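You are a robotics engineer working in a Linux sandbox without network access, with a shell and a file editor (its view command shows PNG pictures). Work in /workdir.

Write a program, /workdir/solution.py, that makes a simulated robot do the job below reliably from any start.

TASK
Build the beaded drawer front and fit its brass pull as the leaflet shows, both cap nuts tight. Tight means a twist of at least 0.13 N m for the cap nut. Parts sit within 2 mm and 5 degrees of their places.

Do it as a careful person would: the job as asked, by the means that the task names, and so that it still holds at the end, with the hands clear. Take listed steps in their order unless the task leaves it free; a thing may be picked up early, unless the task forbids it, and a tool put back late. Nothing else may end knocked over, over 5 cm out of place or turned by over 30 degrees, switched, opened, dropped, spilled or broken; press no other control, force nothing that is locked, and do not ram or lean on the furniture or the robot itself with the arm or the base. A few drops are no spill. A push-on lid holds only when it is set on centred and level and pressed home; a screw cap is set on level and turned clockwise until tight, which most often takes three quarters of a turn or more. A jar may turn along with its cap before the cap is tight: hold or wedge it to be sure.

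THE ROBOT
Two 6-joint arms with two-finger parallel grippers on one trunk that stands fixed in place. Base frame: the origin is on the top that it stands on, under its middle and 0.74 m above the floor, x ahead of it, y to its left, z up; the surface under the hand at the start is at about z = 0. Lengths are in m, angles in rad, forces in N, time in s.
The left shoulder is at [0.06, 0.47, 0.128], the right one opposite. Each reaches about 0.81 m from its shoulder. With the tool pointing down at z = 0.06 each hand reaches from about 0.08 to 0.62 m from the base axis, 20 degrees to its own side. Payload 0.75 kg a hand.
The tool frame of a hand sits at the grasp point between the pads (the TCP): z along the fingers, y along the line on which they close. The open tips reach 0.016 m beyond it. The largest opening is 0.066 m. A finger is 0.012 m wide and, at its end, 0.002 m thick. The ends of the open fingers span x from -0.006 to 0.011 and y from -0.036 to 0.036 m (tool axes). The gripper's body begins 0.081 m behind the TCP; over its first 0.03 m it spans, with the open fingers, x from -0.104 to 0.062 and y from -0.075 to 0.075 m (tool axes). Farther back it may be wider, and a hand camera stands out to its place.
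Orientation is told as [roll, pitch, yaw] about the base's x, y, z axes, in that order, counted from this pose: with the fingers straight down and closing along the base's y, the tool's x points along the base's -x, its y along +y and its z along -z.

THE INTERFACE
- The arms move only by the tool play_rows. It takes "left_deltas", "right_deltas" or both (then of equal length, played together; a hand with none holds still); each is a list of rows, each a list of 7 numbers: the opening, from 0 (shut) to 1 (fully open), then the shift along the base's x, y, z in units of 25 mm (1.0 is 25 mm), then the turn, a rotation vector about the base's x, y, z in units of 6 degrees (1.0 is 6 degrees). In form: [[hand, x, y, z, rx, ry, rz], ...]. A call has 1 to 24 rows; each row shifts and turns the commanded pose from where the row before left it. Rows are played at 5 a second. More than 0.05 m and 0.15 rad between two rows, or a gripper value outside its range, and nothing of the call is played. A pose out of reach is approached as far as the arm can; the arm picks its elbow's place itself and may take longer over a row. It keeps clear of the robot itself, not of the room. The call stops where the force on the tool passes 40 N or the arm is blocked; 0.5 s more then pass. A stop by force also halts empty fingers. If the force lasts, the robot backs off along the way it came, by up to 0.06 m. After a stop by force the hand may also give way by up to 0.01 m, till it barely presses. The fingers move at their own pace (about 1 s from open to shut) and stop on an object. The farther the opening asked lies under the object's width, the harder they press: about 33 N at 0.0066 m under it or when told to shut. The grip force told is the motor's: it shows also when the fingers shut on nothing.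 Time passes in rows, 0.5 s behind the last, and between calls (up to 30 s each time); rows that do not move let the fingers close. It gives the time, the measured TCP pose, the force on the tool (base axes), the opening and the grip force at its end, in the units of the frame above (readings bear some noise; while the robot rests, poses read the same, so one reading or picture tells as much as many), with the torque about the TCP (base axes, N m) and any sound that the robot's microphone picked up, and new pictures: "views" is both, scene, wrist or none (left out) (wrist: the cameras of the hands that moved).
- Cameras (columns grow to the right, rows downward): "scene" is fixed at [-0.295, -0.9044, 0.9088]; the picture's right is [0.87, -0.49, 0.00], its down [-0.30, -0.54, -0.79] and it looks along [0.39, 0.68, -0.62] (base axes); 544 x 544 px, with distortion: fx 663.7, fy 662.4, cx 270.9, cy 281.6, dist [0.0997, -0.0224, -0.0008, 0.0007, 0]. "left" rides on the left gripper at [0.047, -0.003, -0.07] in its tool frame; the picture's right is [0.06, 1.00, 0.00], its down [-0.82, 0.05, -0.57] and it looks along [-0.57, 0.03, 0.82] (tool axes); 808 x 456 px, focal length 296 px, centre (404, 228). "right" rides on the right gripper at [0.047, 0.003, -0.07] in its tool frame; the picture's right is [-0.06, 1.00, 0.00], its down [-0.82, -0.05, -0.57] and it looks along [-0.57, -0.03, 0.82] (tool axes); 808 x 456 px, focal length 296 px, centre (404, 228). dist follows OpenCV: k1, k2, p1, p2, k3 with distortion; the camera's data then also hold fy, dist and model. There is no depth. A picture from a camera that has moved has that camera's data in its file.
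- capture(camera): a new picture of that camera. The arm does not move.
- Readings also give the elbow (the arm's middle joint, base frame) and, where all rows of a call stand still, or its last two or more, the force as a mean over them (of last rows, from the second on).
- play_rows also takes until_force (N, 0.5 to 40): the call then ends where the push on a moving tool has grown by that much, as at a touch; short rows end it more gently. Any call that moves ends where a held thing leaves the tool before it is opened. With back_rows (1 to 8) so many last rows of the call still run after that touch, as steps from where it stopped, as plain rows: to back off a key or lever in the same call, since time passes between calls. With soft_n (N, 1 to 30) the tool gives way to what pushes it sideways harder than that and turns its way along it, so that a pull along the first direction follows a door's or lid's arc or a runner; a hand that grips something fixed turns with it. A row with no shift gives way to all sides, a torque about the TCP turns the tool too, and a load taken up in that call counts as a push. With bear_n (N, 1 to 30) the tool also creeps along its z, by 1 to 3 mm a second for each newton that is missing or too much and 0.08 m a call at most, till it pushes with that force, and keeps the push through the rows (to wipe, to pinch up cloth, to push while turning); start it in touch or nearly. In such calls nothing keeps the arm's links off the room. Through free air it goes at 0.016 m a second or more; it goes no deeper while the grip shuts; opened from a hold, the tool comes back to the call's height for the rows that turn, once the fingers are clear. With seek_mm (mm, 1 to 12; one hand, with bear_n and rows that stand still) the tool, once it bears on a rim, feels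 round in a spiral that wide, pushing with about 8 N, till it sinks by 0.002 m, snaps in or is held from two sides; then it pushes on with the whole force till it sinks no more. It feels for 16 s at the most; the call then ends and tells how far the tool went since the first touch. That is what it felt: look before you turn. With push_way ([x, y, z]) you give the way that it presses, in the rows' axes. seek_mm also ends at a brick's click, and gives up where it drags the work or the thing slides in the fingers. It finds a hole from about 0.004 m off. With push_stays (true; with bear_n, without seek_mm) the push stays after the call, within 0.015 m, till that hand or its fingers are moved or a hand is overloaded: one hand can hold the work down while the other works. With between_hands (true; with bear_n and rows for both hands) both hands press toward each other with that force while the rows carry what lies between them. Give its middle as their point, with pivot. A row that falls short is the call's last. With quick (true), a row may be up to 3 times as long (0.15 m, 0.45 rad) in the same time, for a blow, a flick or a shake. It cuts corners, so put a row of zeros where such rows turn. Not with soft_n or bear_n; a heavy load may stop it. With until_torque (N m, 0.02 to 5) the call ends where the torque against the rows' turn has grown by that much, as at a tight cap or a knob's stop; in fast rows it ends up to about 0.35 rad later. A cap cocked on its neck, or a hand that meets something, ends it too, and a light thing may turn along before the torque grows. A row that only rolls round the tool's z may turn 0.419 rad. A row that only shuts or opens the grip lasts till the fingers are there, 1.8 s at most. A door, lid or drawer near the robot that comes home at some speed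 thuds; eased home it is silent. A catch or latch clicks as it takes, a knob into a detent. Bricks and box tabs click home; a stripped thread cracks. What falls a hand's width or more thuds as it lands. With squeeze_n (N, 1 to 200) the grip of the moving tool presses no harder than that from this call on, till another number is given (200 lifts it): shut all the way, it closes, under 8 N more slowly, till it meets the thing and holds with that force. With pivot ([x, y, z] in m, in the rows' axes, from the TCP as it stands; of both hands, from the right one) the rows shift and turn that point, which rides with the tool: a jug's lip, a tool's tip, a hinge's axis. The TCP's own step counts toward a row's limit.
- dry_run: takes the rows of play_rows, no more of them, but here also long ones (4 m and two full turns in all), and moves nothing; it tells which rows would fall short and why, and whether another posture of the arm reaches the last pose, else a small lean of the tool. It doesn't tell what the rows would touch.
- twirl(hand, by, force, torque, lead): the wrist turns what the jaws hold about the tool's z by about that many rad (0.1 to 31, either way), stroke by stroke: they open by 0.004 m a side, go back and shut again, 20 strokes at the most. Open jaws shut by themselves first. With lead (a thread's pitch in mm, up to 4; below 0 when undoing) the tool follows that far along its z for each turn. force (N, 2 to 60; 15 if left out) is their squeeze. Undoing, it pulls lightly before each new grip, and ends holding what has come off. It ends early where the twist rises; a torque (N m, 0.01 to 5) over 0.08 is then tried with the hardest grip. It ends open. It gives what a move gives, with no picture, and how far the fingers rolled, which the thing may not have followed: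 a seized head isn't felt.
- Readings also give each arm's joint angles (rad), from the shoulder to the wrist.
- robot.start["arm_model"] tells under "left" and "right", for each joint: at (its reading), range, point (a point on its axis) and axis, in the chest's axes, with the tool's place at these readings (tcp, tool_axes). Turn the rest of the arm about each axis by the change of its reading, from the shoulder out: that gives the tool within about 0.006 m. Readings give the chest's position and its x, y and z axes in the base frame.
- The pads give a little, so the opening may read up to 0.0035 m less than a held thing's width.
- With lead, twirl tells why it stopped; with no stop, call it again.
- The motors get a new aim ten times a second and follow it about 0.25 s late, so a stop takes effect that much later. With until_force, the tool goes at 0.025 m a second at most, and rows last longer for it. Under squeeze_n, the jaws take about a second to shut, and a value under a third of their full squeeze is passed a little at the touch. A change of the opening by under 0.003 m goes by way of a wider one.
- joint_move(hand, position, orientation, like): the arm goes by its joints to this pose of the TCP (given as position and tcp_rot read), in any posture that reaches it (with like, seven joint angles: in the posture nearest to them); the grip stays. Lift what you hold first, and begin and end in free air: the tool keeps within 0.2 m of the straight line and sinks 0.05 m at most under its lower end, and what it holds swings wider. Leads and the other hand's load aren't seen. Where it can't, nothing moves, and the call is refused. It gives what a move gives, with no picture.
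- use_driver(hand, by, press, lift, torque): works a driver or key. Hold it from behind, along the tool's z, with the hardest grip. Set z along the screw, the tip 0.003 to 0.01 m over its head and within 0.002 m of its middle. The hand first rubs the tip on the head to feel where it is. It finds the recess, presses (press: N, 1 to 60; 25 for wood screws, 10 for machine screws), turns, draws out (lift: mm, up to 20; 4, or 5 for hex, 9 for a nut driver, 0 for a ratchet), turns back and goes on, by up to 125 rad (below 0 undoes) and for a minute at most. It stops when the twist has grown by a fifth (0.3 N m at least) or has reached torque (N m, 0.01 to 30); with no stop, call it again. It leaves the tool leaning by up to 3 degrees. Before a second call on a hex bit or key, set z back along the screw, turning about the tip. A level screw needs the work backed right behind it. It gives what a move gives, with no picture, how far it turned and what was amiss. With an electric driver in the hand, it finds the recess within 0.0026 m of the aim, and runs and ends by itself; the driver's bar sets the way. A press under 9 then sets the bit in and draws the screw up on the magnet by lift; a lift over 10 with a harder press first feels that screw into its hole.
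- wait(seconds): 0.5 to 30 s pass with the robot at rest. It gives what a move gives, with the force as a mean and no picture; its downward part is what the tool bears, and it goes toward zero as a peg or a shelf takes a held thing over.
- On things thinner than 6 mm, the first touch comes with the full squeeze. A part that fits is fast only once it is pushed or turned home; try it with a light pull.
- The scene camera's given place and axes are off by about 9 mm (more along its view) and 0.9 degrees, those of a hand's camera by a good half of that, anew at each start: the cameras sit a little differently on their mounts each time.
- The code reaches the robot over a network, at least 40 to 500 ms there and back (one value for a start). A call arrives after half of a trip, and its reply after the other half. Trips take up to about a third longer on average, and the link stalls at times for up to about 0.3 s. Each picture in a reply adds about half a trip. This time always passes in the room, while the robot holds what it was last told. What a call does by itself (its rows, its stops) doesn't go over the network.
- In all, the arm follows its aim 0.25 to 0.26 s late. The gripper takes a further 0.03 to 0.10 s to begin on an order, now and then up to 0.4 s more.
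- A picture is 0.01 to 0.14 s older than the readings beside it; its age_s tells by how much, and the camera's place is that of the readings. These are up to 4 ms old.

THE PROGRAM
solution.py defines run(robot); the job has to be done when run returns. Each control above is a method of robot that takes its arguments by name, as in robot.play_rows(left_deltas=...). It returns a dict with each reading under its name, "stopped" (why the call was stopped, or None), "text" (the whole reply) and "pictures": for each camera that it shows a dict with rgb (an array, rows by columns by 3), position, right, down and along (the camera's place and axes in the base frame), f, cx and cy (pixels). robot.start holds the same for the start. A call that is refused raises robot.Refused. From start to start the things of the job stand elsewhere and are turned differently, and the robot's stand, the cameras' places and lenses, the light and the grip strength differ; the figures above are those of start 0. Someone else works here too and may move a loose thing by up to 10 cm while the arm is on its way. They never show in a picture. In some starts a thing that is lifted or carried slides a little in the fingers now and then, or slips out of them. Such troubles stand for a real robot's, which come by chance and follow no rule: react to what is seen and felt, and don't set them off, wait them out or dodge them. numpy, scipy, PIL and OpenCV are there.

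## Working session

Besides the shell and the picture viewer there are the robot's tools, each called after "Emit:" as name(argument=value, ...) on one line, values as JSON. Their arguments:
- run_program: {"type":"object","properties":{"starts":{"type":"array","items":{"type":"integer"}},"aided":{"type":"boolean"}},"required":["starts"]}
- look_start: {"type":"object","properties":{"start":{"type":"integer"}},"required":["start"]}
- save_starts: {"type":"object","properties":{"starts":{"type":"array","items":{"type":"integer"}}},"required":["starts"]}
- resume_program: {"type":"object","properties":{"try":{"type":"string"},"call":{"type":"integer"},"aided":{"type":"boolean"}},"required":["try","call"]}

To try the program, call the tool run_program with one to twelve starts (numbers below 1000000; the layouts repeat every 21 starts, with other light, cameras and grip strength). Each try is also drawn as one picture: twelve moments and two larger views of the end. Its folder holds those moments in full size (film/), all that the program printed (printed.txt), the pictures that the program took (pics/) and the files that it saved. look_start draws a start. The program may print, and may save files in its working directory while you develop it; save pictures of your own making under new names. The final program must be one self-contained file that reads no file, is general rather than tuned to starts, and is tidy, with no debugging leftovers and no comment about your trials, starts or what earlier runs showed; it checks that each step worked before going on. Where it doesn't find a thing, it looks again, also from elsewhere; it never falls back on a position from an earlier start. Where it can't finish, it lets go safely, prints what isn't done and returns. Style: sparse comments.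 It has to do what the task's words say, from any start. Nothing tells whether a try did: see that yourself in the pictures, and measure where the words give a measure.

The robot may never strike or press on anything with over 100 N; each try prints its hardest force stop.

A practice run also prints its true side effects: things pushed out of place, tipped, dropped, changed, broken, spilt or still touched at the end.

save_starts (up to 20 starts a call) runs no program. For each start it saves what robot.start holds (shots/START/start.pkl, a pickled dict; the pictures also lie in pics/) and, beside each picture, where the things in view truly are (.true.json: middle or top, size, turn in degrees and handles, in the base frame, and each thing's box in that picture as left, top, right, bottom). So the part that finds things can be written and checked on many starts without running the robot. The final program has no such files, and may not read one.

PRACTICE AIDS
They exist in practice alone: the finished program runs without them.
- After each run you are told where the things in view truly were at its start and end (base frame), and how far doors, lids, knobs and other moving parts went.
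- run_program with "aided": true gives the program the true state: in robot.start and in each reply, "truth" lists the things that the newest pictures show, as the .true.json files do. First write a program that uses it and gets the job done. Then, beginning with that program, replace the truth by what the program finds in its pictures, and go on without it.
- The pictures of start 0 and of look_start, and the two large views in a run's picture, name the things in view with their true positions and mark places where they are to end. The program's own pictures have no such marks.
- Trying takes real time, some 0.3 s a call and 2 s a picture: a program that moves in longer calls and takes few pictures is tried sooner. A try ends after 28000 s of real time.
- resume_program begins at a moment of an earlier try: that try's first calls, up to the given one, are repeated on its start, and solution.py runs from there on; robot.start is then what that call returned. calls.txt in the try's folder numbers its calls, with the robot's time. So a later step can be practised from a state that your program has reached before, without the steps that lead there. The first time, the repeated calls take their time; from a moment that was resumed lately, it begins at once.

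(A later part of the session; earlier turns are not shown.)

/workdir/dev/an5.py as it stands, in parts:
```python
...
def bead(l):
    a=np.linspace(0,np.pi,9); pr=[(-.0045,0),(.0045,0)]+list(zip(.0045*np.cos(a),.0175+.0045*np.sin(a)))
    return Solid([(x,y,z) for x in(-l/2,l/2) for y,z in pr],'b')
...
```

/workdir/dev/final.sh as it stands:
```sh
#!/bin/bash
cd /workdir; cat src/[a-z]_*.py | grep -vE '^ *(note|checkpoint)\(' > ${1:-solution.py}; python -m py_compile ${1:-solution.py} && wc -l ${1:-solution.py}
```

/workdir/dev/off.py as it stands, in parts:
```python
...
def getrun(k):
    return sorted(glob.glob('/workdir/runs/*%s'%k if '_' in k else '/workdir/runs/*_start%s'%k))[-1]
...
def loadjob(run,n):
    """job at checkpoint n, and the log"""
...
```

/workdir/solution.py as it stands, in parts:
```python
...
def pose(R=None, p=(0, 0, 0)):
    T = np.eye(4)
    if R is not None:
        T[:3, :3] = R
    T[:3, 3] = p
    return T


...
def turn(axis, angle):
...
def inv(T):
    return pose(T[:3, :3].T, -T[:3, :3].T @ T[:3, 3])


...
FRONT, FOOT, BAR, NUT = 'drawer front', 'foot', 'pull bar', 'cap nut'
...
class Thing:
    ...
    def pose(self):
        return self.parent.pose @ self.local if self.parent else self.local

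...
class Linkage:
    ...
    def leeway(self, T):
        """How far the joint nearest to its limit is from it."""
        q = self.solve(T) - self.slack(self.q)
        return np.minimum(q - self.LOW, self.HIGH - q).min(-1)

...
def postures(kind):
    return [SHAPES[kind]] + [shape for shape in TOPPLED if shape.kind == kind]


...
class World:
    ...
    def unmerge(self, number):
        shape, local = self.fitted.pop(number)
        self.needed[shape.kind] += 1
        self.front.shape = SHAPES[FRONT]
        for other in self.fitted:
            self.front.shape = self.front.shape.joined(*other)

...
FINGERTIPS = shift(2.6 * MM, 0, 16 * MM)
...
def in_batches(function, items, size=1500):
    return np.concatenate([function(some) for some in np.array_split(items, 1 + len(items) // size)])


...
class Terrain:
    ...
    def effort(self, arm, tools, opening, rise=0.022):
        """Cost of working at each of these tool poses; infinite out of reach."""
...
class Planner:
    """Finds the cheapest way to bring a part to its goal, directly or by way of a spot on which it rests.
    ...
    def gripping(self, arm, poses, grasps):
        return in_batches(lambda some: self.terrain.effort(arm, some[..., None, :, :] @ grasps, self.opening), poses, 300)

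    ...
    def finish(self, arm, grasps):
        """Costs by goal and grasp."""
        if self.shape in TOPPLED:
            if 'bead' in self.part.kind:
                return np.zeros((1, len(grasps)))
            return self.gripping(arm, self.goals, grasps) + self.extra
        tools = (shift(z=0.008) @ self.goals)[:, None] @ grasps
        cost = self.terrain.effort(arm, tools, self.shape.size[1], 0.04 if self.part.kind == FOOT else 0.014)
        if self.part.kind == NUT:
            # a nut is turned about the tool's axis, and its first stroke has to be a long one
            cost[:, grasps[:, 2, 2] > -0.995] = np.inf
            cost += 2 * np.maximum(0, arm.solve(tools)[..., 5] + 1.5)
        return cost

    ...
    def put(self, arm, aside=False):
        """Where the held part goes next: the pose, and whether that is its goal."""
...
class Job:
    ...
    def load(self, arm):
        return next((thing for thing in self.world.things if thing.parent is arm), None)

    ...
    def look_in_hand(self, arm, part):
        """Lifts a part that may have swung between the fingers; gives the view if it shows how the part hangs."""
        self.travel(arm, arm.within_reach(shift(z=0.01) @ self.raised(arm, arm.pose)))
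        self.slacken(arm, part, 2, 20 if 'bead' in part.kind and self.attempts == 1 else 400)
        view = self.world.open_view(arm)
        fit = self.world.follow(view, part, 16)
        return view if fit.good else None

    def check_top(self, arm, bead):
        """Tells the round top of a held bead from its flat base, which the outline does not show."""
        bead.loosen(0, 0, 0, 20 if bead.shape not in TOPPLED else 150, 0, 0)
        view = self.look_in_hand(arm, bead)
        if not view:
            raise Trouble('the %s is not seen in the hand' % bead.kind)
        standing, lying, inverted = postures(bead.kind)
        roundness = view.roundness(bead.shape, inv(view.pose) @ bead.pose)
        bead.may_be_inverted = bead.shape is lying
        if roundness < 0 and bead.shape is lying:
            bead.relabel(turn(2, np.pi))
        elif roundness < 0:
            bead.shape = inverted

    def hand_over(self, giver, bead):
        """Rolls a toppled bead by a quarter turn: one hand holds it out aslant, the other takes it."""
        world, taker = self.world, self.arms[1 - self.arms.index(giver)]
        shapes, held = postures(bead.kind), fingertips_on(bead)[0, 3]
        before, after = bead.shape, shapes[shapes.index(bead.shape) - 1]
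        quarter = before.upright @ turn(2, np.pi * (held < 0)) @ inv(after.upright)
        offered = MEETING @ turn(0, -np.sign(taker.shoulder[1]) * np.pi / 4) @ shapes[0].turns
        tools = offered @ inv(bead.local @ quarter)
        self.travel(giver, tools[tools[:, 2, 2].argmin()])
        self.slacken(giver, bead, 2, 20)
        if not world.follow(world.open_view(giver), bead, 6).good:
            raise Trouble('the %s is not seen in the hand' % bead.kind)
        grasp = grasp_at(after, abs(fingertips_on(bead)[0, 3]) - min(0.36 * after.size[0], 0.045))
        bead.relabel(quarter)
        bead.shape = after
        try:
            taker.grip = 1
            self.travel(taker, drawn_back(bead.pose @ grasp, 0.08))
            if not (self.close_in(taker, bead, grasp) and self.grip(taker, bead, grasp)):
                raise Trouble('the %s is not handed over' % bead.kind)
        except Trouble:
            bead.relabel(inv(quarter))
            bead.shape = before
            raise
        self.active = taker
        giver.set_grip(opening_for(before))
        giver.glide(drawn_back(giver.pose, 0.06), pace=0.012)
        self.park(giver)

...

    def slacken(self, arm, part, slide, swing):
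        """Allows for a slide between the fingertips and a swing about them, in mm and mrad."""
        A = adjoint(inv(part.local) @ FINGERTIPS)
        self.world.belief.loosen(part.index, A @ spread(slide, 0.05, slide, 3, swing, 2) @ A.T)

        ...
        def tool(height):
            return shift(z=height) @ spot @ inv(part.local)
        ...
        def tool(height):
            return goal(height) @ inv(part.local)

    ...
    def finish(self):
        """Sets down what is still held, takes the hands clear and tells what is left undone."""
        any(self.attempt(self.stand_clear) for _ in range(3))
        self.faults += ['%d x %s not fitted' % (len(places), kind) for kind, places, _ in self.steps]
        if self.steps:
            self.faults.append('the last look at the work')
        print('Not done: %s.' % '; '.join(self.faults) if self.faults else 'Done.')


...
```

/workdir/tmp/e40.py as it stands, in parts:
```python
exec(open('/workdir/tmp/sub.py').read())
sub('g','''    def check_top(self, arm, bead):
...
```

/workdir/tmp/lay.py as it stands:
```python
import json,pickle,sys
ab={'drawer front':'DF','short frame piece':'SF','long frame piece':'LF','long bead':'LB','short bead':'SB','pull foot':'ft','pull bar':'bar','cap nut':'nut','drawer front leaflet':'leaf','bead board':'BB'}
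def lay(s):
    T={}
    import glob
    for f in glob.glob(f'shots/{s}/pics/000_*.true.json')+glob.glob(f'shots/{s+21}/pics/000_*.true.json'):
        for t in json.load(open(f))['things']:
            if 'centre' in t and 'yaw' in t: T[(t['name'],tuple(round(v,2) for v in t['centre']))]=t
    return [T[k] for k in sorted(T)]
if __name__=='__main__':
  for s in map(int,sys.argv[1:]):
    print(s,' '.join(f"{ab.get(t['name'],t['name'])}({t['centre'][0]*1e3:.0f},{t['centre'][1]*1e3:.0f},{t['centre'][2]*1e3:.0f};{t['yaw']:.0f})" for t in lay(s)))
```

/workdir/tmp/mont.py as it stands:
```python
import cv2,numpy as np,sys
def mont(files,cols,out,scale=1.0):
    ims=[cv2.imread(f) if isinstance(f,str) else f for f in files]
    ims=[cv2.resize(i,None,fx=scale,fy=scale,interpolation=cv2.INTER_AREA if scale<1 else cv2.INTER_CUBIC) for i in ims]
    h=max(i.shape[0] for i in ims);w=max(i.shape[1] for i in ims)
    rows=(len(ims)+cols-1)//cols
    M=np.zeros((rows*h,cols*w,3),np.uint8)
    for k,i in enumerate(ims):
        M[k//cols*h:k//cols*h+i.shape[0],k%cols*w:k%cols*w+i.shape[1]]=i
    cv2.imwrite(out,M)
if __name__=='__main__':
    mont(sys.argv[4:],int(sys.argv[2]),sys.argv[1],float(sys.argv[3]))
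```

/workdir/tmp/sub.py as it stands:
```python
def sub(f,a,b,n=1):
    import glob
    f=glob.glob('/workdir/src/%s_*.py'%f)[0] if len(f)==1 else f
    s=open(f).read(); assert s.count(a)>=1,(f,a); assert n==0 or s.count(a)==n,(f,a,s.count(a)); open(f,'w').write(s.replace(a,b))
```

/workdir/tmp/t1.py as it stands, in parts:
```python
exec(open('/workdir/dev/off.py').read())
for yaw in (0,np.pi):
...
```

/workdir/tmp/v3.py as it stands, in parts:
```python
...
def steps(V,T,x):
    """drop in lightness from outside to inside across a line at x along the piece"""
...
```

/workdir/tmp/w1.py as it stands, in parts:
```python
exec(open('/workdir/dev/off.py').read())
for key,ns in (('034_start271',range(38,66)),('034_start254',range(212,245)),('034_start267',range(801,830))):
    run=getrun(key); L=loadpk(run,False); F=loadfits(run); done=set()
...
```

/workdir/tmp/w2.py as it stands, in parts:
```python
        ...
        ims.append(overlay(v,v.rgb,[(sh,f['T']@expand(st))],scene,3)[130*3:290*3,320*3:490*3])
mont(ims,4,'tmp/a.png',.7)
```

View /workdir/runs/036_start267/film.png

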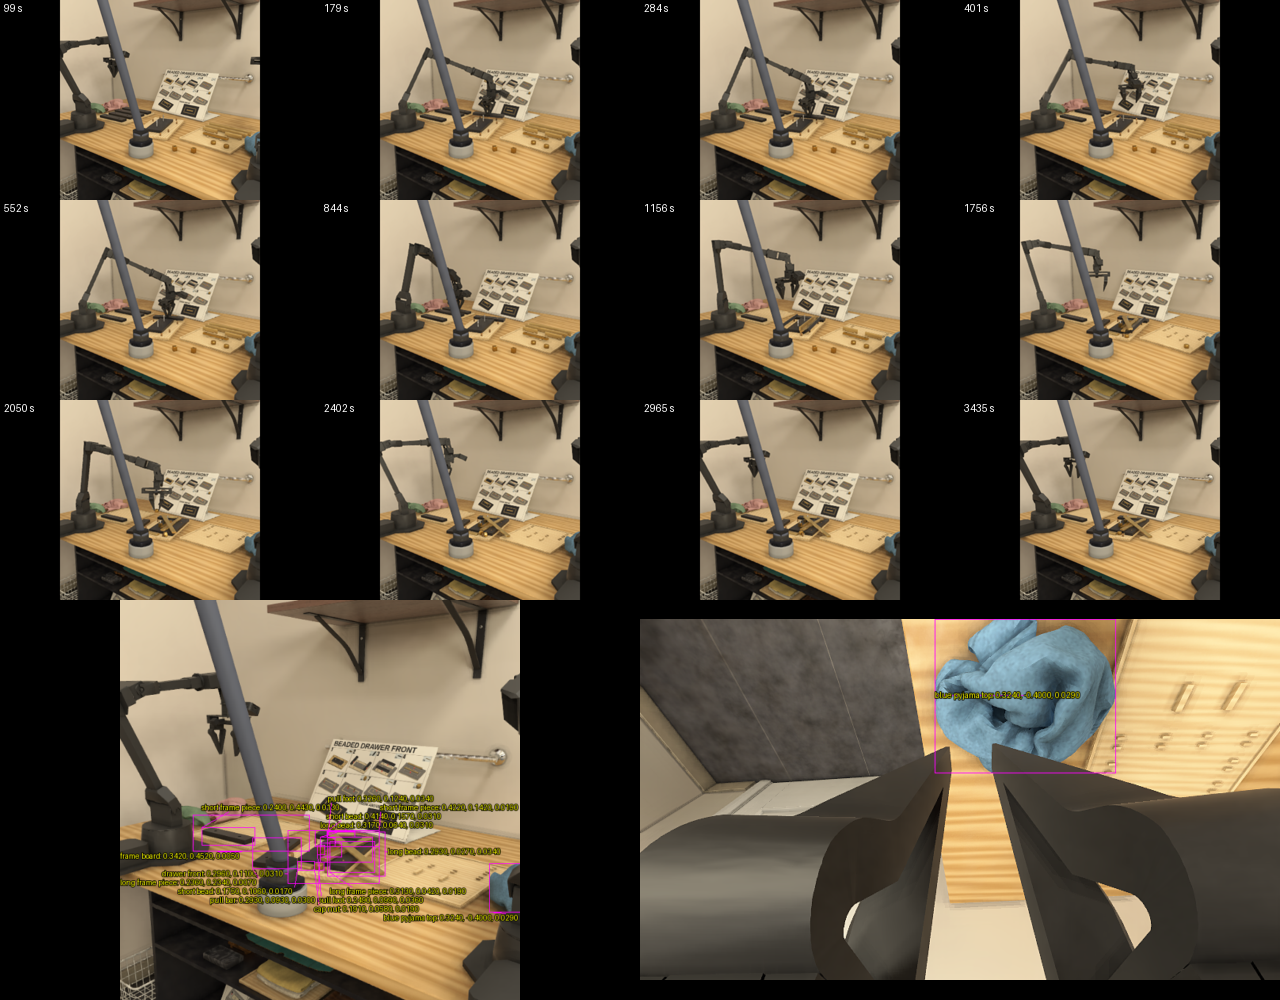

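```bash
cd /workdir; export OMP_NUM_THREADS=1; python - <<'E'
exec(open('/workdir/tmp/sub.py').read())
sub('g','''        self.faults += ['%d x %s not fitted' % (len(places), kind) for kind, places, _ in self.steps]
''','''        self.faults += ['%d x %s not fitted' % (len(places), kind) for kind, places, _ in self.steps]
        if self.steps:
            self.faults.append('the last look at the work')
''')
import cv2, numpy as np
ims=[]
for r,names in (('034',None),('036',None)):
    import glob
    f=sorted(glob.glob('runs/%s_start267/film/*.png'%r)); f=min(f,key=lambda p:abs(int(p.split('_')[-1][:-5])-1750)); print(f)
    im=cv2.imread(f); h,w=im.shape[:2]; ims.append(cv2.resize(im[int(.45*h):int(.85*h)],None,fx=1.5,fy=1.5))
cv2.imwrite('tmp/a.png',np.hstack(ims))
E
dev/final.sh; python -m pyflakes solution.py 2>&1 | head; python - <<'E'
import ast,re,collections
s=open('/workdir/solution.py').read(); t=ast.parse(s)
words=collections.Counter(re.findall(r'[A-Za-z_]\w*',s))
names={n.name for n in ast.walk(t) if isinstance(n,(ast.FunctionDef,ast.ClassDef))}|{n.id for n in ast.walk(t) if isinstance(n,ast.Name) and isinstance(n.ctx,ast.Store)}|{n.attr for n in ast.walk(t) if isinstance(n,ast.Attribute) and isinstance(n.ctx,ast.Store)}
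print('used once:',[n for n in names if words[n]<2])
for f in ast.walk(t):
    if isinstance(f,ast.FunctionDef):
        st={n.id for n in ast.walk(f) if isinstance(n,ast.Name) and isinstance(n.ctx,ast.Store)}|{a.arg for a in f.args.args}
        ld={n.id for n in ast.walk(f) if isinstance(n,ast.Name) and isinstance(n.ctx,ast.Load)}
        if st-ld-{'_','self'}: print(f.name,st-ld-{'_','self'})
print('longest line',max(map(len,s.split('\n'))))
E
grep -nE "note\(|checkpoint|truth|open\(|pickle|_tb|import " solution.py; grep -n "#" solution.py
```

```text
runs/034_start267/film/10_1884s.png
runs/036_start267/film/07_1756s.png
2119 solution.py
python3.13: No module named pyflakes
used once: []
unmerge {'local'}
check_top {'standing'}
slacken {'arm'}
longest line 122
7:import itertools
9:import cv2
10:import numpy as np
11:from scipy.spatial import ConvexHull
12:from scipy.spatial.transform import Rotation
19:# ---------------------------------------------------------------- geometry
94:# ---------------------------------------------------------------- shapes
217:# ---------------------------------------------------------------- what is known
397:# ---------------------------------------------------------------- fitting outlines to a picture
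402:# bands of a bead's section that are flat at its base and curved at its top: the way they face,
403:# their points in mm from the middle, and the least change of lightness across them if curved
531:        # seen at a slant, the side of a dark piece mirrors the wood: the colour changes at its top, not at its foot
663:            # the last unknown is how far blur and glare make the outline swell
687:# ---------------------------------------------------------------- finding and following things
1076:            # it is rolled so far that its other pair of sides is the one to grip
1098:# ---------------------------------------------------------------- moving the arms
1255:# ---------------------------------------------------------------- choosing grasps and ways
1421:            # a nut is turned about the tool's axis, and its first stroke has to be a long one
1464:            # a part that has swung far in the fingers is set down askew, and the table levels it
1477:# ---------------------------------------------------------------- the job
1479:# the leaflet's steps: part, its places on the drawer front (x, y in mm), its height there,
1480:# its turn in degrees, and the height at which it first meets its dowels, groove or stud
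1494:# the pads creep, so a wrist that has come to rest reads only about half of the twist that it gave
1496:# a picture that makes no sense shows as an error in the sums
1561:    # ------------------------------------------------------------ looking for things
1640:    # ------------------------------------------------------------ taking and letting go
1765:    # ------------------------------------------------------------ setting down
1855:        # the camera sees a held part from behind, which makes a square far end seem a little too far
1892:    # ------------------------------------------------------------ screwing down
1993:    # ------------------------------------------------------------ the steps
```

View /workdir/tmp/a.png

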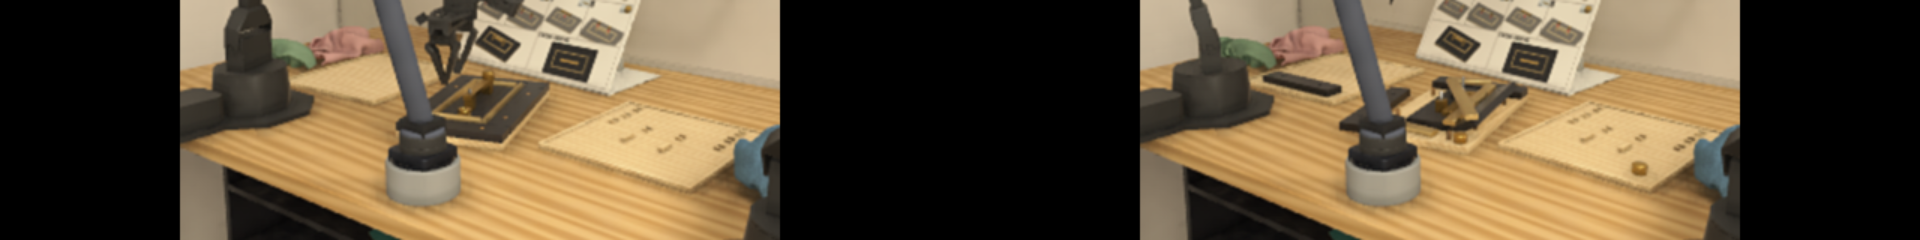

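```bash
cd /workdir; export OMP_NUM_THREADS=1; python - <<'E'
exec(open('/workdir/tmp/sub.py').read())
sub('d','shape, local = self.fitted.pop(number)','shape, _ = self.fitted.pop(number)')
sub('g','standing, lying, inverted = postures(bead.kind)','_, lying, inverted = postures(bead.kind)')
sub('g','def slacken(self, arm, part, slide, swing)','def slacken(self, part, slide, swing)')
sub('g','self.slacken(arm, ','self.slacken(',0)
sub('g','self.slacken(giver, ','self.slacken(',0)
sub('f','''            return self.gripping(arm, self.goals''','''            return self.gripping(arm, self.goals''')
E
grep -n "slacken" src/*.py dev/*.py | cut -c1-130; dev/final.sh; awk 'length>120{print FILENAME": "FNR": "$0}' solution.py; grep -n "self.attempts" solution.py
```

```text
src/g_job.py:247:        self.slacken(part, 2, 20 if 'bead' in part.kind and self.attempts == 1 else 400)
src/g_job.py:277:        self.slacken(bead, 2, 20)
src/g_job.py:299:    def slacken(self, part, slide, swing):
src/g_job.py:307:        self.slacken(part, slide, 10 * slide)
src/g_job.py:409:            self.slacken(part, 0.3, 20)
src/g_job.py:418:            self.slacken(bead, 1.5, 60)
2119 solution.py
solution.py: 215:     ('short bead', 0, 180, 2, 9.5), (FOOT, 1, 90, 2, 10), (BAR, 0, 90, 2, 8), (NUT, 1, 90, 1, 13), (NUT, 1, 180, 12, 8))]
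solution.py: 1349:         along, across = (np.linspace(-side / 2, side / 2, 2 + int(side / 0.007)) for side in shape.size[:2] + 2 * margin)
solution.py: 1406:         return in_batches(lambda some: self.terrain.effort(arm, some[..., None, :, :] @ grasps, self.opening), poses, 300)
1510:        self.active, self.slot, self.surveys, self.attempts = self.arms[0], 0, 0, 0
1667:        self.attempts = 0
1717:        self.slacken(part, 2, 20 if 'bead' in part.kind and self.attempts == 1 else 400)
1798:        if part.pose[2, 3] > spot[2, 3] + 0.009 and self.attempts < 4:
1863:        for other in np.roll(spiral(2.6 * MM), 4 - 4 * self.attempts, axis=0)[:4]:
2038:        stuck, self.attempts = self.attempts >= 2, self.attempts + 1
2041:        elif self.attempts > 1 or part.shape in TOPPLED and 'bead' not in kind:
2077:            self.attempts = 2
```

```bash
cd /workdir; export OMP_NUM_THREADS=1; python - <<'E'
exec(open('/workdir/tmp/sub.py').read())
sub('g','            self.attempts = 2\n','            self.attempts = 3\n')
sub('a','''(BAR, 0, 90, 2, 8), (NUT, 1, 90, 1, 13), (NUT''','''(BAR, 0, 90, 2, 8),
    (NUT, 1, 90, 1, 13), (NUT''')
sub('f','''        along, across = (np.linspace(-side / 2, side / 2, 2 + int(side / 0.007)) for side in shape.size[:2] + 2 * margin)
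''','''        sides = shape.size[:2] + 2 * margin
        along, across = (np.linspace(-side / 2, side / 2, 2 + int(side / 0.007)) for side in sides)
''')
sub('f','''        return in_batches(lambda some: self.terrain.effort(arm, some[..., None, :, :] @ grasps, self.opening), poses, 300)
''','''        def effort(some):
            return self.terrain.effort(arm, some[..., None, :, :] @ grasps, self.opening)
        return in_batches(effort, poses, 300)
''')
E
dev/final.sh; awk 'length>120' solution.py | wc -l; cat > tmp/t2.py <<'E'
exec(open('/workdir/dev/off.py').read())
note=lambda *a:None
job,L=loadjob(getrun('034_start267'),834); arm=job.active; part=job.load(arm); w=job.world
t=time.time(); goal,final=Planner(w,job.arms,part,w.front.pose@job.steps[0][1][0]).put(arm,True); print(goal[:3,3]*1e3,final,time.time()-t)
job,L=loadjob(getrun('034_start271'),48); arm=job.active; part=job.load(arm); w=job.world
base=part.local
for sw in (0,-30,30,-55,55):
    part.local=FINGERTIPS@turn(1,np.radians(sw))@inv(FINGERTIPS)@base
    goal,final=Planner(w,job.arms,part,w.front.pose@job.steps[0][1][job.slot]).put(arm); tool=goal@inv(part.local)
    print(sw,goal[:3,3]*1e3,final,'part lean %.0f tool tilt %.0f leeway %.2f'%(np.degrees(np.arccos(min(1,goal[2,2]))),np.degrees(np.arccos(-tool[2,2])),arm.leeway(tool)))
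E
python tmp/t2.py; cp solution.py final_037.py; cp -r src src_v037
```

```text
2123 solution.py
0
[183.3  36.5  26.5] False 1.3435347080230713
0 [326.   78.4  12. ] True part lean 0 tool tilt 9 leeway 0.65
-30 [326.   78.4  12. ] True part lean 0 tool tilt 39 leeway 0.51
30 [326.   78.4  12. ] True part lean 0 tool tilt 20 leeway 0.54
-55 [203.  116.4   0.6] False part lean 30 tool tilt 34 leeway 0.73
55 [326.   78.4  12. ] True part lean 0 tool tilt 45 leeway 0.48
```

Emit:
run_program(starts=[273,276,277,278,281,286,288,289,290,291])

```text
start 273: the program ran to its end; ended at 1045 s after 521 calls; force stops 0; side effects: none; picture: runs/037_start273/film.png
truly, at the start (base frame, m): drawer front middle [0.33, 0.045, 0.031], turned -90.0 degrees; short frame piece middle [0.292, 0.355, 0.013], turned 124.0 degrees; long frame piece middle [0.395, 0.345, 0.013], turned -90.0 degrees; long bead middle [0.451, -0.253, 0.017], turned -86.0 degrees; short bead middle [0.367, -0.198, 0.017], turned -86.0 degrees; pull foot middle [0.19, 0.087, 0.01], turned -89.0 degrees; short frame piece middle [0.126, 0.236, 0.007], turned 98.0 degrees; long frame piece middle [0.465, 0.345, 0.013], turned -90.0 degrees; long bead middle [0.411, -0.255, 0.017], turned -86.0 degrees; short bead middle [0.375, -0.318, 0.017], turned -86.0 degrees; pull foot middle [0.456, -0.01, 0.01], turned -74.0 degrees; pull bar middle [0.313, -0.262, 0.017], turned -86.0 degrees; cap nut middle [0.247, -0.295, 0.013], turned -86.0 degrees; cap nut middle [0.251, -0.354, 0.013], turned -86.0 degrees; bead board middle [0.343, -0.26, 0.007], turned -86.0 degrees; drawer front leaflet middle [0.623, -0.05, 0.133], turned -87.0 degrees
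truly, at the end (base frame, m): drawer front middle [0.324, 0.045, 0.031], turned -92.0 degrees; short frame piece middle [0.328, 0.175, 0.019], turned 178.0 degrees; long frame piece middle [0.393, 0.043, 0.019], turned 88.0 degrees; long bead middle [0.369, 0.043, 0.023], turned -92.0 degrees; short bead middle [0.318, -0.06, 0.023], turned -2.0 degrees; pull foot middle [0.325, 0.094, 0.036], turned 178.0 degrees; short frame piece middle [0.319, -0.085, 0.019], turned -2.0 degrees; long frame piece middle [0.254, 0.048, 0.019], turned -92.0 degrees; long bead middle [0.278, 0.046, 0.023], turned 88.0 degrees; short bead middle [0.327, 0.151, 0.023], turned -2.0 degrees; pull foot middle [0.322, -0.003, 0.036], turned -92.0 degrees; pull bar middle [0.323, 0.046, 0.05], turned 88.0 degrees; cap nut middle [0.325, 0.093, 0.061], turned 14.0 degrees; cap nut middle [0.322, -0.003, 0.061], turned 52.0 degrees; blue pyjama top middle [0.324, -0.5, 0.029]; fingertip towel middle [0.28, 0.61, 0.023]
Cap nut: the wrist holds 0.23 N m at rest.
Cap nut: the wrist holds 0.17 N m at rest.
Done.

start 276: the program ran to its end; ended at 1274 s after 612 calls; force stops 0; side effects: none; picture: runs/037_start276/film.png
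truly, at the start (base frame, m): drawer front middle [0.358, 0.09, 0.031], turned -91.0 degrees; short frame piece middle [0.26, 0.41, 0.013], turned -90.0 degrees; long frame piece middle [0.4, 0.41, 0.013], turned -90.0 degrees; long bead middle [0.462, -0.216, 0.017], turned -91.0 degrees; short bead middle [0.384, -0.154, 0.017], turned -91.0 degrees; pull foot middle [0.166, -0.083, 0.01], turned -11.0 degrees; short frame piece middle [0.33, 0.41, 0.013], turned -90.0 degrees; long frame piece middle [0.47, 0.409, 0.013], turned -90.0 degrees; long bead middle [0.422, -0.215, 0.017], turned -91.0 degrees; short bead middle [0.381, -0.274, 0.017], turned -91.0 degrees; pull foot middle [0.22, 0.049, 0.01], turned 73.0 degrees; pull bar middle [0.324, -0.213, 0.017], turned -91.0 degrees; cap nut middle [0.256, -0.239, 0.013], turned -91.0 degrees; cap nut middle [0.255, -0.299, 0.013], turned -91.0 degrees; bead board middle [0.354, -0.213, 0.007], turned -91.0 degrees; drawer front leaflet middle [0.64, 0.074, 0.133], turned -90.0 degrees
truly, at the end (base frame, m): drawer front middle [0.355, 0.108, 0.031], turned -90.0 degrees; short frame piece middle [0.355, -0.022, 0.019], turned 180.0 degrees; long frame piece middle [0.426, 0.108, 0.019], turned 90.0 degrees; long bead middle [0.401, 0.108, 0.023], turned -90.0 degrees; short bead middle [0.355, 0.214, 0.023], turned 0.0 degrees; pull foot middle [0.355, 0.06, 0.036], turned 0.0 degrees; short frame piece middle [0.356, 0.238, 0.019], turned 0.0 degrees; long frame piece middle [0.285, 0.109, 0.019], turned -90.0 degrees; long bead middle [0.311, 0.107, 0.023], turned 90.0 degrees; short bead middle [0.356, 0.003, 0.023], turned 0.0 degrees; pull foot middle [0.356, 0.156, 0.036], turned 180.0 degrees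; pull bar middle [0.355, 0.109, 0.05], turned 89.0 degrees; cap nut middle [0.356, 0.156, 0.061], turned 70.0 degrees; cap nut middle [0.355, 0.06, 0.061], turned 100.0 degrees; blue pyjama top middle [0.324, -0.45, 0.029]; frame board middle [0.365, 0.41, 0.005], turned -90.0 degrees
Trying again: stopped in row 4 (left hand): the held thing left the tool; the commanded pose is now the measured one.
Trying again: stopped in row 1 (right hand): the held thing left the tool; the commanded pose is now the measured one.
Cap nut: the wrist holds 0.18 N m at rest.
Cap nut: the wrist holds 0.13 N m at rest.
Done.

start 277: the program ran to its end; ended at 1398 s after 592 calls; force stops 0; side effects: none; picture: runs/037_start277/film.png
truly, at the start (base frame, m): drawer front middle [0.333, -0.01, 0.031], turned -90.0 degrees; short frame piece middle [0.253, 0.296, 0.013], turned -90.0 degrees; long frame piece middle [0.393, 0.295, 0.013], turned -90.0 degrees; long bead middle [0.445, -0.304, 0.017], turned -87.0 degrees; short bead middle [0.362, -0.249, 0.017], turned -87.0 degrees; pull foot middle [0.337, -0.409, 0.016], turned -7.0 degrees; short frame piece middle [0.124, 0.279, 0.007], turned 91.0 degrees; long frame piece middle [0.463, 0.295, 0.013], turned -90.0 degrees; long bead middle [0.405, -0.307, 0.017], turned -87.0 degrees; short bead middle [0.369, -0.369, 0.017], turned -87.0 degrees; pull foot middle [0.486, -0.075, 0.01], turned -89.0 degrees; pull bar middle [0.307, -0.312, 0.017], turned -87.0 degrees; cap nut middle [0.241, -0.344, 0.013], turned -87.0 degrees; cap nut middle [0.245, -0.416, 0.013], turned -176.0 degrees; bead board middle [0.337, -0.31, 0.007], turned -87.0 degrees; drawer front leaflet middle [0.617,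 0.039, 0.133], turned -88.0 degrees
truly, at the end (base frame, m): drawer front middle [0.317, -0.026, 0.031], turned -91.0 degrees; short frame piece middle [0.32, 0.104, 0.019], turned -2.0 degrees; long frame piece middle [0.387, -0.028, 0.019], turned 89.0 degrees; long bead middle [0.271, -0.026, 0.023], turned -91.0 degrees; short bead middle [0.315, -0.131, 0.023], turned -1.0 degrees; pull foot middle [0.316, -0.074, 0.036], turned 178.0 degrees; short frame piece middle [0.313, -0.156, 0.019], turned -1.0 degrees; long frame piece middle [0.246, -0.024, 0.019], turned 89.0 degrees; long bead middle [0.362, -0.027, 0.023], turned 89.0 degrees; short bead middle [0.318, 0.079, 0.023], turned -1.0 degrees; pull foot middle [0.318, 0.022, 0.036], turned -2.0 degrees; pull bar middle [0.317, -0.026, 0.05], turned 88.0 degrees; cap nut middle [0.315, -0.074, 0.061], turned 16.0 degrees; cap nut middle [0.318, 0.022, 0.061], turned 15.0 degrees; blue pyjama top middle [0.324, -0.55, 0.029]; fingertip towel middle [0.28, 0.56, 0.023]
Trying again: the short frame piece is not where it was.
Trying again: stopped in row 5 (right hand): the held thing left the tool; the commanded pose is now the measured one.
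Trying again: the short frame piece and its place are not both in sight.
Trying again: stopped in row 1 (left hand): the held thing left the tool; the commanded pose is now the measured one.
Cap nut: the wrist holds 0.18 N m at rest.
Cap nut: the wrist holds 0.26 N m at rest.
Done.

start 278: the program ran to its end; ended at 1196 s after 490 calls; force stops 0; side effects: none; picture: runs/037_start278/film.png
truly, at the start (base frame, m): drawer front middle [0.33, -0.005, 0.031], turned -90.0 degrees; short frame piece middle [0.109, 0.29, 0.007], turned -80.0 degrees; long frame piece middle [0.381, 0.308, 0.013], turned -86.0 degrees; long bead middle [0.468, -0.305, 0.017], turned -90.0 degrees; short bead middle [0.388, -0.245, 0.017], turned -90.0 degrees; pull foot middle [0.455, -0.051, 0.01], turned 40.0 degrees; short frame piece middle [0.245, 0.314, 0.013], turned 88.0 degrees; long frame piece middle [0.45, 0.313, 0.013], turned -86.0 degrees; long bead middle [0.428, -0.305, 0.017], turned -90.0 degrees; short bead middle [0.388, -0.365, 0.017], turned -90.0 degrees; pull foot middle [0.092, -0.265, 0.01], turned 91.0 degrees; pull bar middle [0.33, -0.305, 0.017], turned -90.0 degrees; cap nut middle [0.262, -0.333, 0.013], turned -90.0 degrees; cap nut middle [0.249, -0.384, 0.013], turned -31.0 degrees; bead board middle [0.36, -0.305, 0.007], turned -90.0 degrees; blue pyjama top middle [0.324, -0.55, 0.029]
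truly, at the end (base frame, m): drawer front middle [0.318, -0.024, 0.031], turned -90.0 degrees; short frame piece middle [0.318, -0.155, 0.019], turned 0.0 degrees; long frame piece middle [0.388, -0.024, 0.019], turned 90.0 degrees; long bead middle [0.272, -0.025, 0.023], turned 90.0 degrees; short bead middle [0.317, -0.13, 0.023], turned -180.0 degrees; pull foot middle [0.318, -0.072, 0.036], turned 90.0 degrees; short frame piece middle [0.317, 0.106, 0.019], turned -180.0 degrees; long frame piece middle [0.248, -0.025, 0.019], turned -90.0 degrees; long bead middle [0.363, -0.025, 0.023], turned 90.0 degrees; short bead middle [0.317, 0.081, 0.023], turned 0.0 degrees; pull bar middle [0.318, -0.024, 0.05], turned 90.0 degrees; cap nut middle [0.318, -0.072, 0.061], turned 50.0 degrees; cap nut middle [0.318, 0.024, 0.061], turned 133.0 degrees; blue pyjama top middle [0.324, -0.55, 0.029]; fingertip towel middle [0.28, 0.56, 0.023]; fingertip towel middle [0.454, 0.529, 0.019]
Cap nut: the wrist holds 0.23 N m at rest.
Cap nut: the wrist holds 0.26 N m at rest.
Done.

start 281: the program ran to its end; ended at 1089 s after 527 calls; force stops 0; side effects: none; picture: runs/037_start281/film.png
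truly, at the start (base frame, m): drawer front middle [0.356, 0.052, 0.031], turned -91.0 degrees; short frame piece middle [0.255, 0.345, 0.013], turned -90.0 degrees; long frame piece middle [0.059, 0.215, 0.007], turned 38.0 degrees; long bead middle [0.459, -0.264, 0.017], turned -90.0 degrees; short bead middle [0.378, -0.204, 0.017], turned -90.0 degrees; pull foot middle [0.195, 0.182, 0.01], turned 149.0 degrees; short frame piece middle [0.363, 0.358, 0.013], turned 89.0 degrees; long frame piece middle [0.465, 0.345, 0.013], turned -90.0 degrees; long bead middle [0.419, -0.264, 0.017], turned -90.0 degrees; short bead middle [0.379, -0.324, 0.017], turned -90.0 degrees; pull foot middle [0.489, -0.112, 0.01], turned 124.0 degrees; pull bar middle [0.321, -0.265, 0.017], turned -90.0 degrees; cap nut middle [0.253, -0.293, 0.013], turned -90.0 degrees; cap nut middle [0.253, -0.353, 0.013], turned -90.0 degrees; bead board middle [0.351, -0.265, 0.007], turned -90.0 degrees; drawer front leaflet middle [0.647, 0.126, 0.133], turned -88.0 degrees
truly, at the end (base frame, m): drawer front middle [0.347, 0.046, 0.031], turned -92.0 degrees; short frame piece middle [0.342, -0.084, 0.019], turned 178.0 degrees; long frame piece middle [0.417, 0.043, 0.019], turned -92.0 degrees; long bead middle [0.302, 0.049, 0.023], turned -92.0 degrees; short bead middle [0.343, -0.059, 0.023], turned -2.0 degrees; pull foot middle [0.349, 0.095, 0.036], turned -2.0 degrees; short frame piece middle [0.352, 0.176, 0.019], turned 178.0 degrees; long frame piece middle [0.277, 0.049, 0.019], turned -92.0 degrees; long bead middle [0.392, 0.045, 0.023], turned 88.0 degrees; short bead middle [0.35, 0.151, 0.023], turned -2.0 degrees; pull foot middle [0.346, -0.001, 0.036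], turned 178.0 degrees; pull bar middle [0.348, 0.047, 0.05], turned 88.0 degrees; cap nut middle [0.349, 0.094, 0.061], turned 83.0 degrees; cap nut middle [0.345, -0.002, 0.061], turned -6.0 degrees; blue pyjama top middle [0.324, -0.5, 0.029]; fingertip towel middle [0.28, 0.61, 0.023]
Cap nut: the wrist holds 0.23 N m at rest.
Trying again: stopped in row 1 (right hand): the held thing left the tool; the commanded pose is now the measured one.
Cap nut: the wrist holds 0.18 N m at rest.
Done.

start 286: the program ran to its end; ended at 986 s after 467 calls; force stops 0; side effects: none; picture: runs/037_start286/film.png
truly, at the start (base frame, m): drawer front middle [0.31, 0.06, 0.031], turned 13.0 degrees; short frame piece middle [0.247, 0.345, 0.013], turned -86.0 degrees; long frame piece middle [0.387, 0.354, 0.013], turned -86.0 degrees; long bead middle [0.461, -0.273, 0.017], turned -91.0 degrees; short bead middle [0.382, -0.212, 0.017], turned -91.0 degrees; short frame piece middle [0.317, 0.349, 0.013], turned -86.0 degrees; long frame piece middle [0.457, 0.359, 0.013], turned -86.0 degrees; long bead middle [0.421, -0.272, 0.017], turned -91.0 degrees; short bead middle [0.379, -0.332, 0.017], turned -91.0 degrees; pull foot middle [0.152, -0.087, 0.01], turned 36.0 degrees; pull bar middle [0.323, -0.27, 0.017], turned -91.0 degrees; cap nut middle [0.254, -0.297, 0.013], turned -91.0 degrees; cap nut middle [0.253, -0.357, 0.013], turned -91.0 degrees; bead board middle [0.353, -0.271, 0.007], turned -91.0 degrees; blue pyjama top middle [0.324, -0.5, 0.029]; drawer front leaflet middle [0.62, -0.051, 0.133], turned -87.0 degrees
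truly, at the end (base frame, m): drawer front middle [0.302, 0.065, 0.031], turned 17.0 degrees; short frame piece middle [0.426, 0.103, 0.019], turned 107.0 degrees; long frame piece middle [0.323, -0.002, 0.019], turned -163.0 degrees; long bead middle [0.314, 0.022, 0.023], turned 17.0 degrees; short bead middle [0.201, 0.036, 0.023], turned -73.0 degrees; pull foot middle [0.256, 0.051, 0.036], turned 17.0 degrees; short frame piece middle [0.178, 0.027, 0.019], turned -73.0 degrees; long frame piece middle [0.282, 0.132, 0.019], turned 17.0 degrees; long bead middle [0.289, 0.108, 0.023], turned 17.0 degrees; short bead middle [0.403, 0.095, 0.023], turned 107.0 degrees; pull foot middle [0.348, 0.079, 0.036], turned 17.0 degrees; pull bar middle [0.302, 0.065, 0.05], turned 17.0 degrees; cap nut middle [0.256, 0.051, 0.061], turned 15.0 degrees; cap nut middle [0.348, 0.079, 0.061], turned -62.0 degrees; blue pyjama top middle [0.324, -0.5, 0.029]; fingertip towel middle [0.28, 0.61, 0.023]
Cap nut: the wrist holds 0.20 N m at rest.
Cap nut: the wrist holds 0.24 N m at rest.
Done.

start 288: the program ran to its end; ended at 1194 s after 558 calls; force stops 0; side effects: none; picture: runs/037_start288/film.png
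truly, at the start (base frame, m): drawer front middle [0.291, 0.133, 0.031], turned -162.0 degrees; short frame piece middle [0.237, 0.446, 0.013], turned -87.0 degrees; long frame piece middle [0.377, 0.454, 0.013], turned -87.0 degrees; long bead middle [0.466, -0.169, 0.017], turned -93.0 degrees; short bead middle [0.389, -0.106, 0.017], turned -93.0 degrees; pull foot middle [0.106, -0.091, 0.01], turned -121.0 degrees; short frame piece middle [0.307, 0.45, 0.013], turned -87.0 degrees; long frame piece middle [0.446, 0.458, 0.013], turned -87.0 degrees; long bead middle [0.426, -0.168, 0.017], turned -93.0 degrees; short bead middle [0.384, -0.226, 0.017], turned -93.0 degrees; pull foot middle [0.139, -0.161, 0.01], turned 178.0 degrees; pull bar middle [0.328, -0.163, 0.017], turned -93.0 degrees; cap nut middle [0.259, -0.188, 0.013], turned -93.0 degrees; cap nut middle [0.257, -0.248, 0.013], turned -93.0 degrees; bead board middle [0.358, -0.165, 0.007], turned -93.0 degrees; drawer front leaflet middle [0.644, 0.211, 0.133], turned -96.0 degrees
truly, at the end (base frame, m): drawer front middle [0.288, 0.142, 0.031], turned -162.0 degrees; short frame piece middle [0.164, 0.102, 0.019], turned -72.0 degrees; long frame piece middle [0.266, 0.209, 0.019], turned 18.0 degrees; long bead middle [0.302, 0.099, 0.023], turned -162.0 degrees; short bead middle [0.388, 0.175, 0.023], turned 108.0 degrees; pull foot middle [0.333, 0.158, 0.036], turned 109.0 degrees; short frame piece middle [0.411, 0.183, 0.019], turned -72.0 degrees; long frame piece middle [0.309, 0.076, 0.019], turned -162.0 degrees; long bead middle [0.274, 0.185, 0.023], turned 18.0 degrees; short bead middle [0.188, 0.11, 0.023], turned 108.0 degrees; pull foot middle [0.241, 0.127,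 0.036], turned 18.0 degrees; pull bar middle [0.288, 0.142, 0.05], turned 18.0 degrees; cap nut middle [0.333, 0.157, 0.061], turned 103.0 degrees; cap nut middle [0.242, 0.127, 0.061], turned 88.0 degrees; blue pyjama top middle [0.324, -0.4, 0.029]; frame board middle [0.342, 0.452, 0.005], turned -87.0 degrees
Cap nut: the wrist holds 0.15 N m at rest.
Cap nut: the wrist holds 0.18 N m at rest.
Done.

start 289: the program ran to its end; ended at 1549 s after 609 calls; force stops 0; side effects: none; picture: runs/037_start289/film.png
truly, at the start (base frame, m): drawer front middle [0.334, 0.04, 0.031], turned -91.0 degrees; short frame piece middle [0.255, 0.345, 0.013], turned -90.0 degrees; long frame piece middle [0.395, 0.345, 0.013], turned -90.0 degrees; long bead middle [0.455, -0.261, 0.017], turned -92.0 degrees; short bead middle [0.377, -0.199, 0.017], turned -92.0 degrees; pull foot middle [0.184, 0.027, 0.01], turned 121.0 degrees; short frame piece middle [0.144, 0.235, 0.007], turned 64.0 degrees; long frame piece middle [0.465, 0.345, 0.013], turned -90.0 degrees; long bead middle [0.415, -0.26, 0.017], turned -92.0 degrees; short bead middle [0.373, -0.319, 0.017], turned -92.0 degrees; pull foot middle [0.207, -0.032, 0.01], turned -157.0 degrees; pull bar middle [0.317, -0.257, 0.017], turned -92.0 degrees; cap nut middle [0.242, -0.296, 0.013], turned 94.0 degrees; cap nut middle [0.247, -0.343, 0.013], turned -92.0 degrees; bead board middle [0.347, -0.258, 0.007], turned -92.0 degrees; drawer front leaflet middle [0.636, 0.048, 0.133], turned -96.0 degrees
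truly, at the end (base frame, m): drawer front middle [0.332, 0.045, 0.031], turned -93.0 degrees; short frame piece middle [0.326, -0.086, 0.019], turned 177.0 degrees; long frame piece middle [0.402, 0.041, 0.019], turned 87.0 degrees; long bead middle [0.287, 0.047, 0.023], turned 87.0 degrees; short bead middle [0.327, -0.06, 0.023], turned -3.0 degrees; pull foot middle [0.335, 0.092, 0.036], turned 177.0 degrees; short frame piece middle [0.338, 0.175, 0.019], turned 177.0 degrees; long frame piece middle [0.262, 0.048, 0.019], turned -93.0 degrees; long bead middle [0.378, 0.043, 0.023], turned 87.0 degrees; short bead middle [0.337, 0.149, 0.023], turned -2.0 degrees; pull foot middle [0.33, -0.004, 0.036], turned -3.0 degrees; pull bar middle [0.332, 0.044, 0.05], turned 87.0 degrees; cap nut middle [0.33, -0.003, 0.061], turned -137.0 degrees; cap nut middle [0.334, 0.092, 0.061], turned 104.0 degrees; blue pyjama top middle [0.324, -0.5, 0.029]; fingertip towel middle [0.28, 0.61, 0.023]
Trying again: stopped in row 6 (right hand): the held thing left the tool; the commanded pose is now the measured one.
Trying again: stopped in row 1 (left hand): the held thing left the tool; the commanded pose is now the measured one.
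Trying again: the grip missed the cap nut.
Cap nut: the wrist holds 0.30 N m at rest.
Cap nut: the wrist holds 0.14 N m at rest.
Done.

start 290: the program ran to its end; ended at 1040 s after 517 calls; force stops 0; side effects: none; picture: runs/037_start290/film.png
truly, at the start (base frame, m): drawer front middle [0.28, 0.095, 0.031], turned -90.0 degrees; short frame piece middle [0.05, 0.25, 0.007], turned 146.0 degrees; long frame piece middle [0.349, 0.398, 0.013], turned -90.0 degrees; long bead middle [0.418, -0.205, 0.017], turned -90.0 degrees; short bead middle [0.338, -0.145, 0.017], turned -90.0 degrees; pull foot middle [0.079, -0.176, 0.01], turned 120.0 degrees; short frame piece middle [0.279, 0.398, 0.013], turned -90.0 degrees; long frame piece middle [0.419, 0.398, 0.013], turned -90.0 degrees; long bead middle [0.378, -0.205, 0.017], turned -90.0 degrees; short bead middle [0.338, -0.265, 0.017], turned -90.0 degrees; pull foot middle [0.519, -0.203, 0.01], turned -110.0 degrees; pull bar middle [0.28, -0.205, 0.017], turned -90.0 degrees; cap nut middle [0.212, -0.233, 0.013], turned -90.0 degrees; cap nut middle [0.212, -0.293, 0.013], turned -90.0 degrees; bead board middle [0.31, -0.205, 0.007], turned -90.0 degrees; drawer front leaflet middle [0.586, 0.05, 0.133], turned -88.0 degrees
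truly, at the end (base frame, m): drawer front middle [0.274, 0.09, 0.031], turned -95.0 degrees; short frame piece middle [0.284, 0.22, 0.019], turned 176.0 degrees; long frame piece middle [0.204, 0.096, 0.019], turned -95.0 degrees; long bead middle [0.229, 0.095, 0.023], turned 85.0 degrees; short bead middle [0.282, 0.195, 0.023], turned 176.0 degrees; pull foot middle [0.279, 0.138, 0.036], turned -4.0 degrees; short frame piece middle [0.264, -0.039, 0.019], turned 175.0 degrees; long frame piece middle [0.344, 0.085, 0.019], turned -95.0 degrees; long bead middle [0.319, 0.088, 0.023], turned 86.0 degrees; short bead middle [0.266, -0.014, 0.023], turned -4.0 degrees; pull foot middle [0.271, 0.042, 0.036], turned -95.0 degrees; pull bar middle [0.274, 0.091, 0.05], turned 85.0 degrees; cap nut middle [0.27, 0.042, 0.061], turned -26.0 degrees; cap nut middle [0.278, 0.138, 0.061], turned -111.0 degrees; blue pyjama top middle [0.274, -0.45, 0.029]; frame board middle [0.314, 0.398, 0.005], turned -90.0 degrees
Trying again: the short bead does not go in.
Cap nut: the wrist holds 0.25 N m at rest.
Cap nut: the wrist holds 0.26 N m at rest.
Done.

start 291: the program ran to its end; ended at 1229 s after 554 calls; force stops 0; side effects: none; picture: runs/037_start291/film.png
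truly, at the start (base frame, m): drawer front middle [0.338, 0.166, 0.031], turned 21.0 degrees; short frame piece middle [0.255, 0.445, 0.013], turned -90.0 degrees; long frame piece middle [0.395, 0.445, 0.013], turned -90.0 degrees; long bead middle [0.468, -0.155, 0.017], turned -90.0 degrees; short bead middle [0.375, -0.076, 0.017], turned -67.0 degrees; pull foot middle [0.364, -0.006, 0.01], turned 48.0 degrees; short frame piece middle [0.325, 0.445, 0.013], turned -90.0 degrees; long frame piece middle [0.465, 0.445, 0.013], turned -90.0 degrees; long bead middle [0.428, -0.155, 0.017], turned -90.0 degrees; short bead middle [0.388, -0.215, 0.017], turned -90.0 degrees; pull foot middle [0.54, -0.091, 0.01], turned -95.0 degrees; pull bar middle [0.33, -0.155, 0.017], turned -90.0 degrees; cap nut middle [0.251, -0.182, 0.013], turned 92.0 degrees; cap nut middle [0.262, -0.243, 0.013], turned -90.0 degrees; bead board middle [0.36, -0.155, 0.007], turned -90.0 degrees; frame board middle [0.36, 0.445, 0.005], turned -90.0 degrees
truly, at the end (base frame, m): drawer front middle [0.327, 0.18, 0.031], turned 22.0 degrees; short frame piece middle [0.207, 0.13, 0.019], turned -68.0 degrees; long frame piece middle [0.3, 0.245, 0.019], turned 22.0 degrees; long bead middle [0.344, 0.138, 0.023], turned -158.0 degrees; short bead middle [0.425, 0.219, 0.023], turned -68.0 degrees; pull foot middle [0.283, 0.161, 0.036], turned -68.0 degrees; short frame piece middle [0.448, 0.23, 0.019], turned -68.0 degrees; long frame piece middle [0.354, 0.115, 0.019], turned -158.0 degrees; long bead middle [0.311, 0.222, 0.023], turned -158.0 degrees; short bead middle [0.23, 0.141, 0.023], turned 112.0 degrees; pull foot middle [0.371, 0.198, 0.036], turned -68.0 degrees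; pull bar middle [0.328, 0.18, 0.05], turned -158.0 degrees; cap nut middle [0.372, 0.198, 0.061], turned -69.0 degrees; cap nut middle [0.283, 0.161, 0.061], turned 96.0 degrees; blue pyjama top middle [0.324, -0.4, 0.029]; frame board middle [0.36, 0.445, 0.005], turned -90.0 degrees
Cap nut: the wrist holds 0.14 N m at rest.
Cap nut: the wrist holds 0.21 N m at rest.
Done.
```

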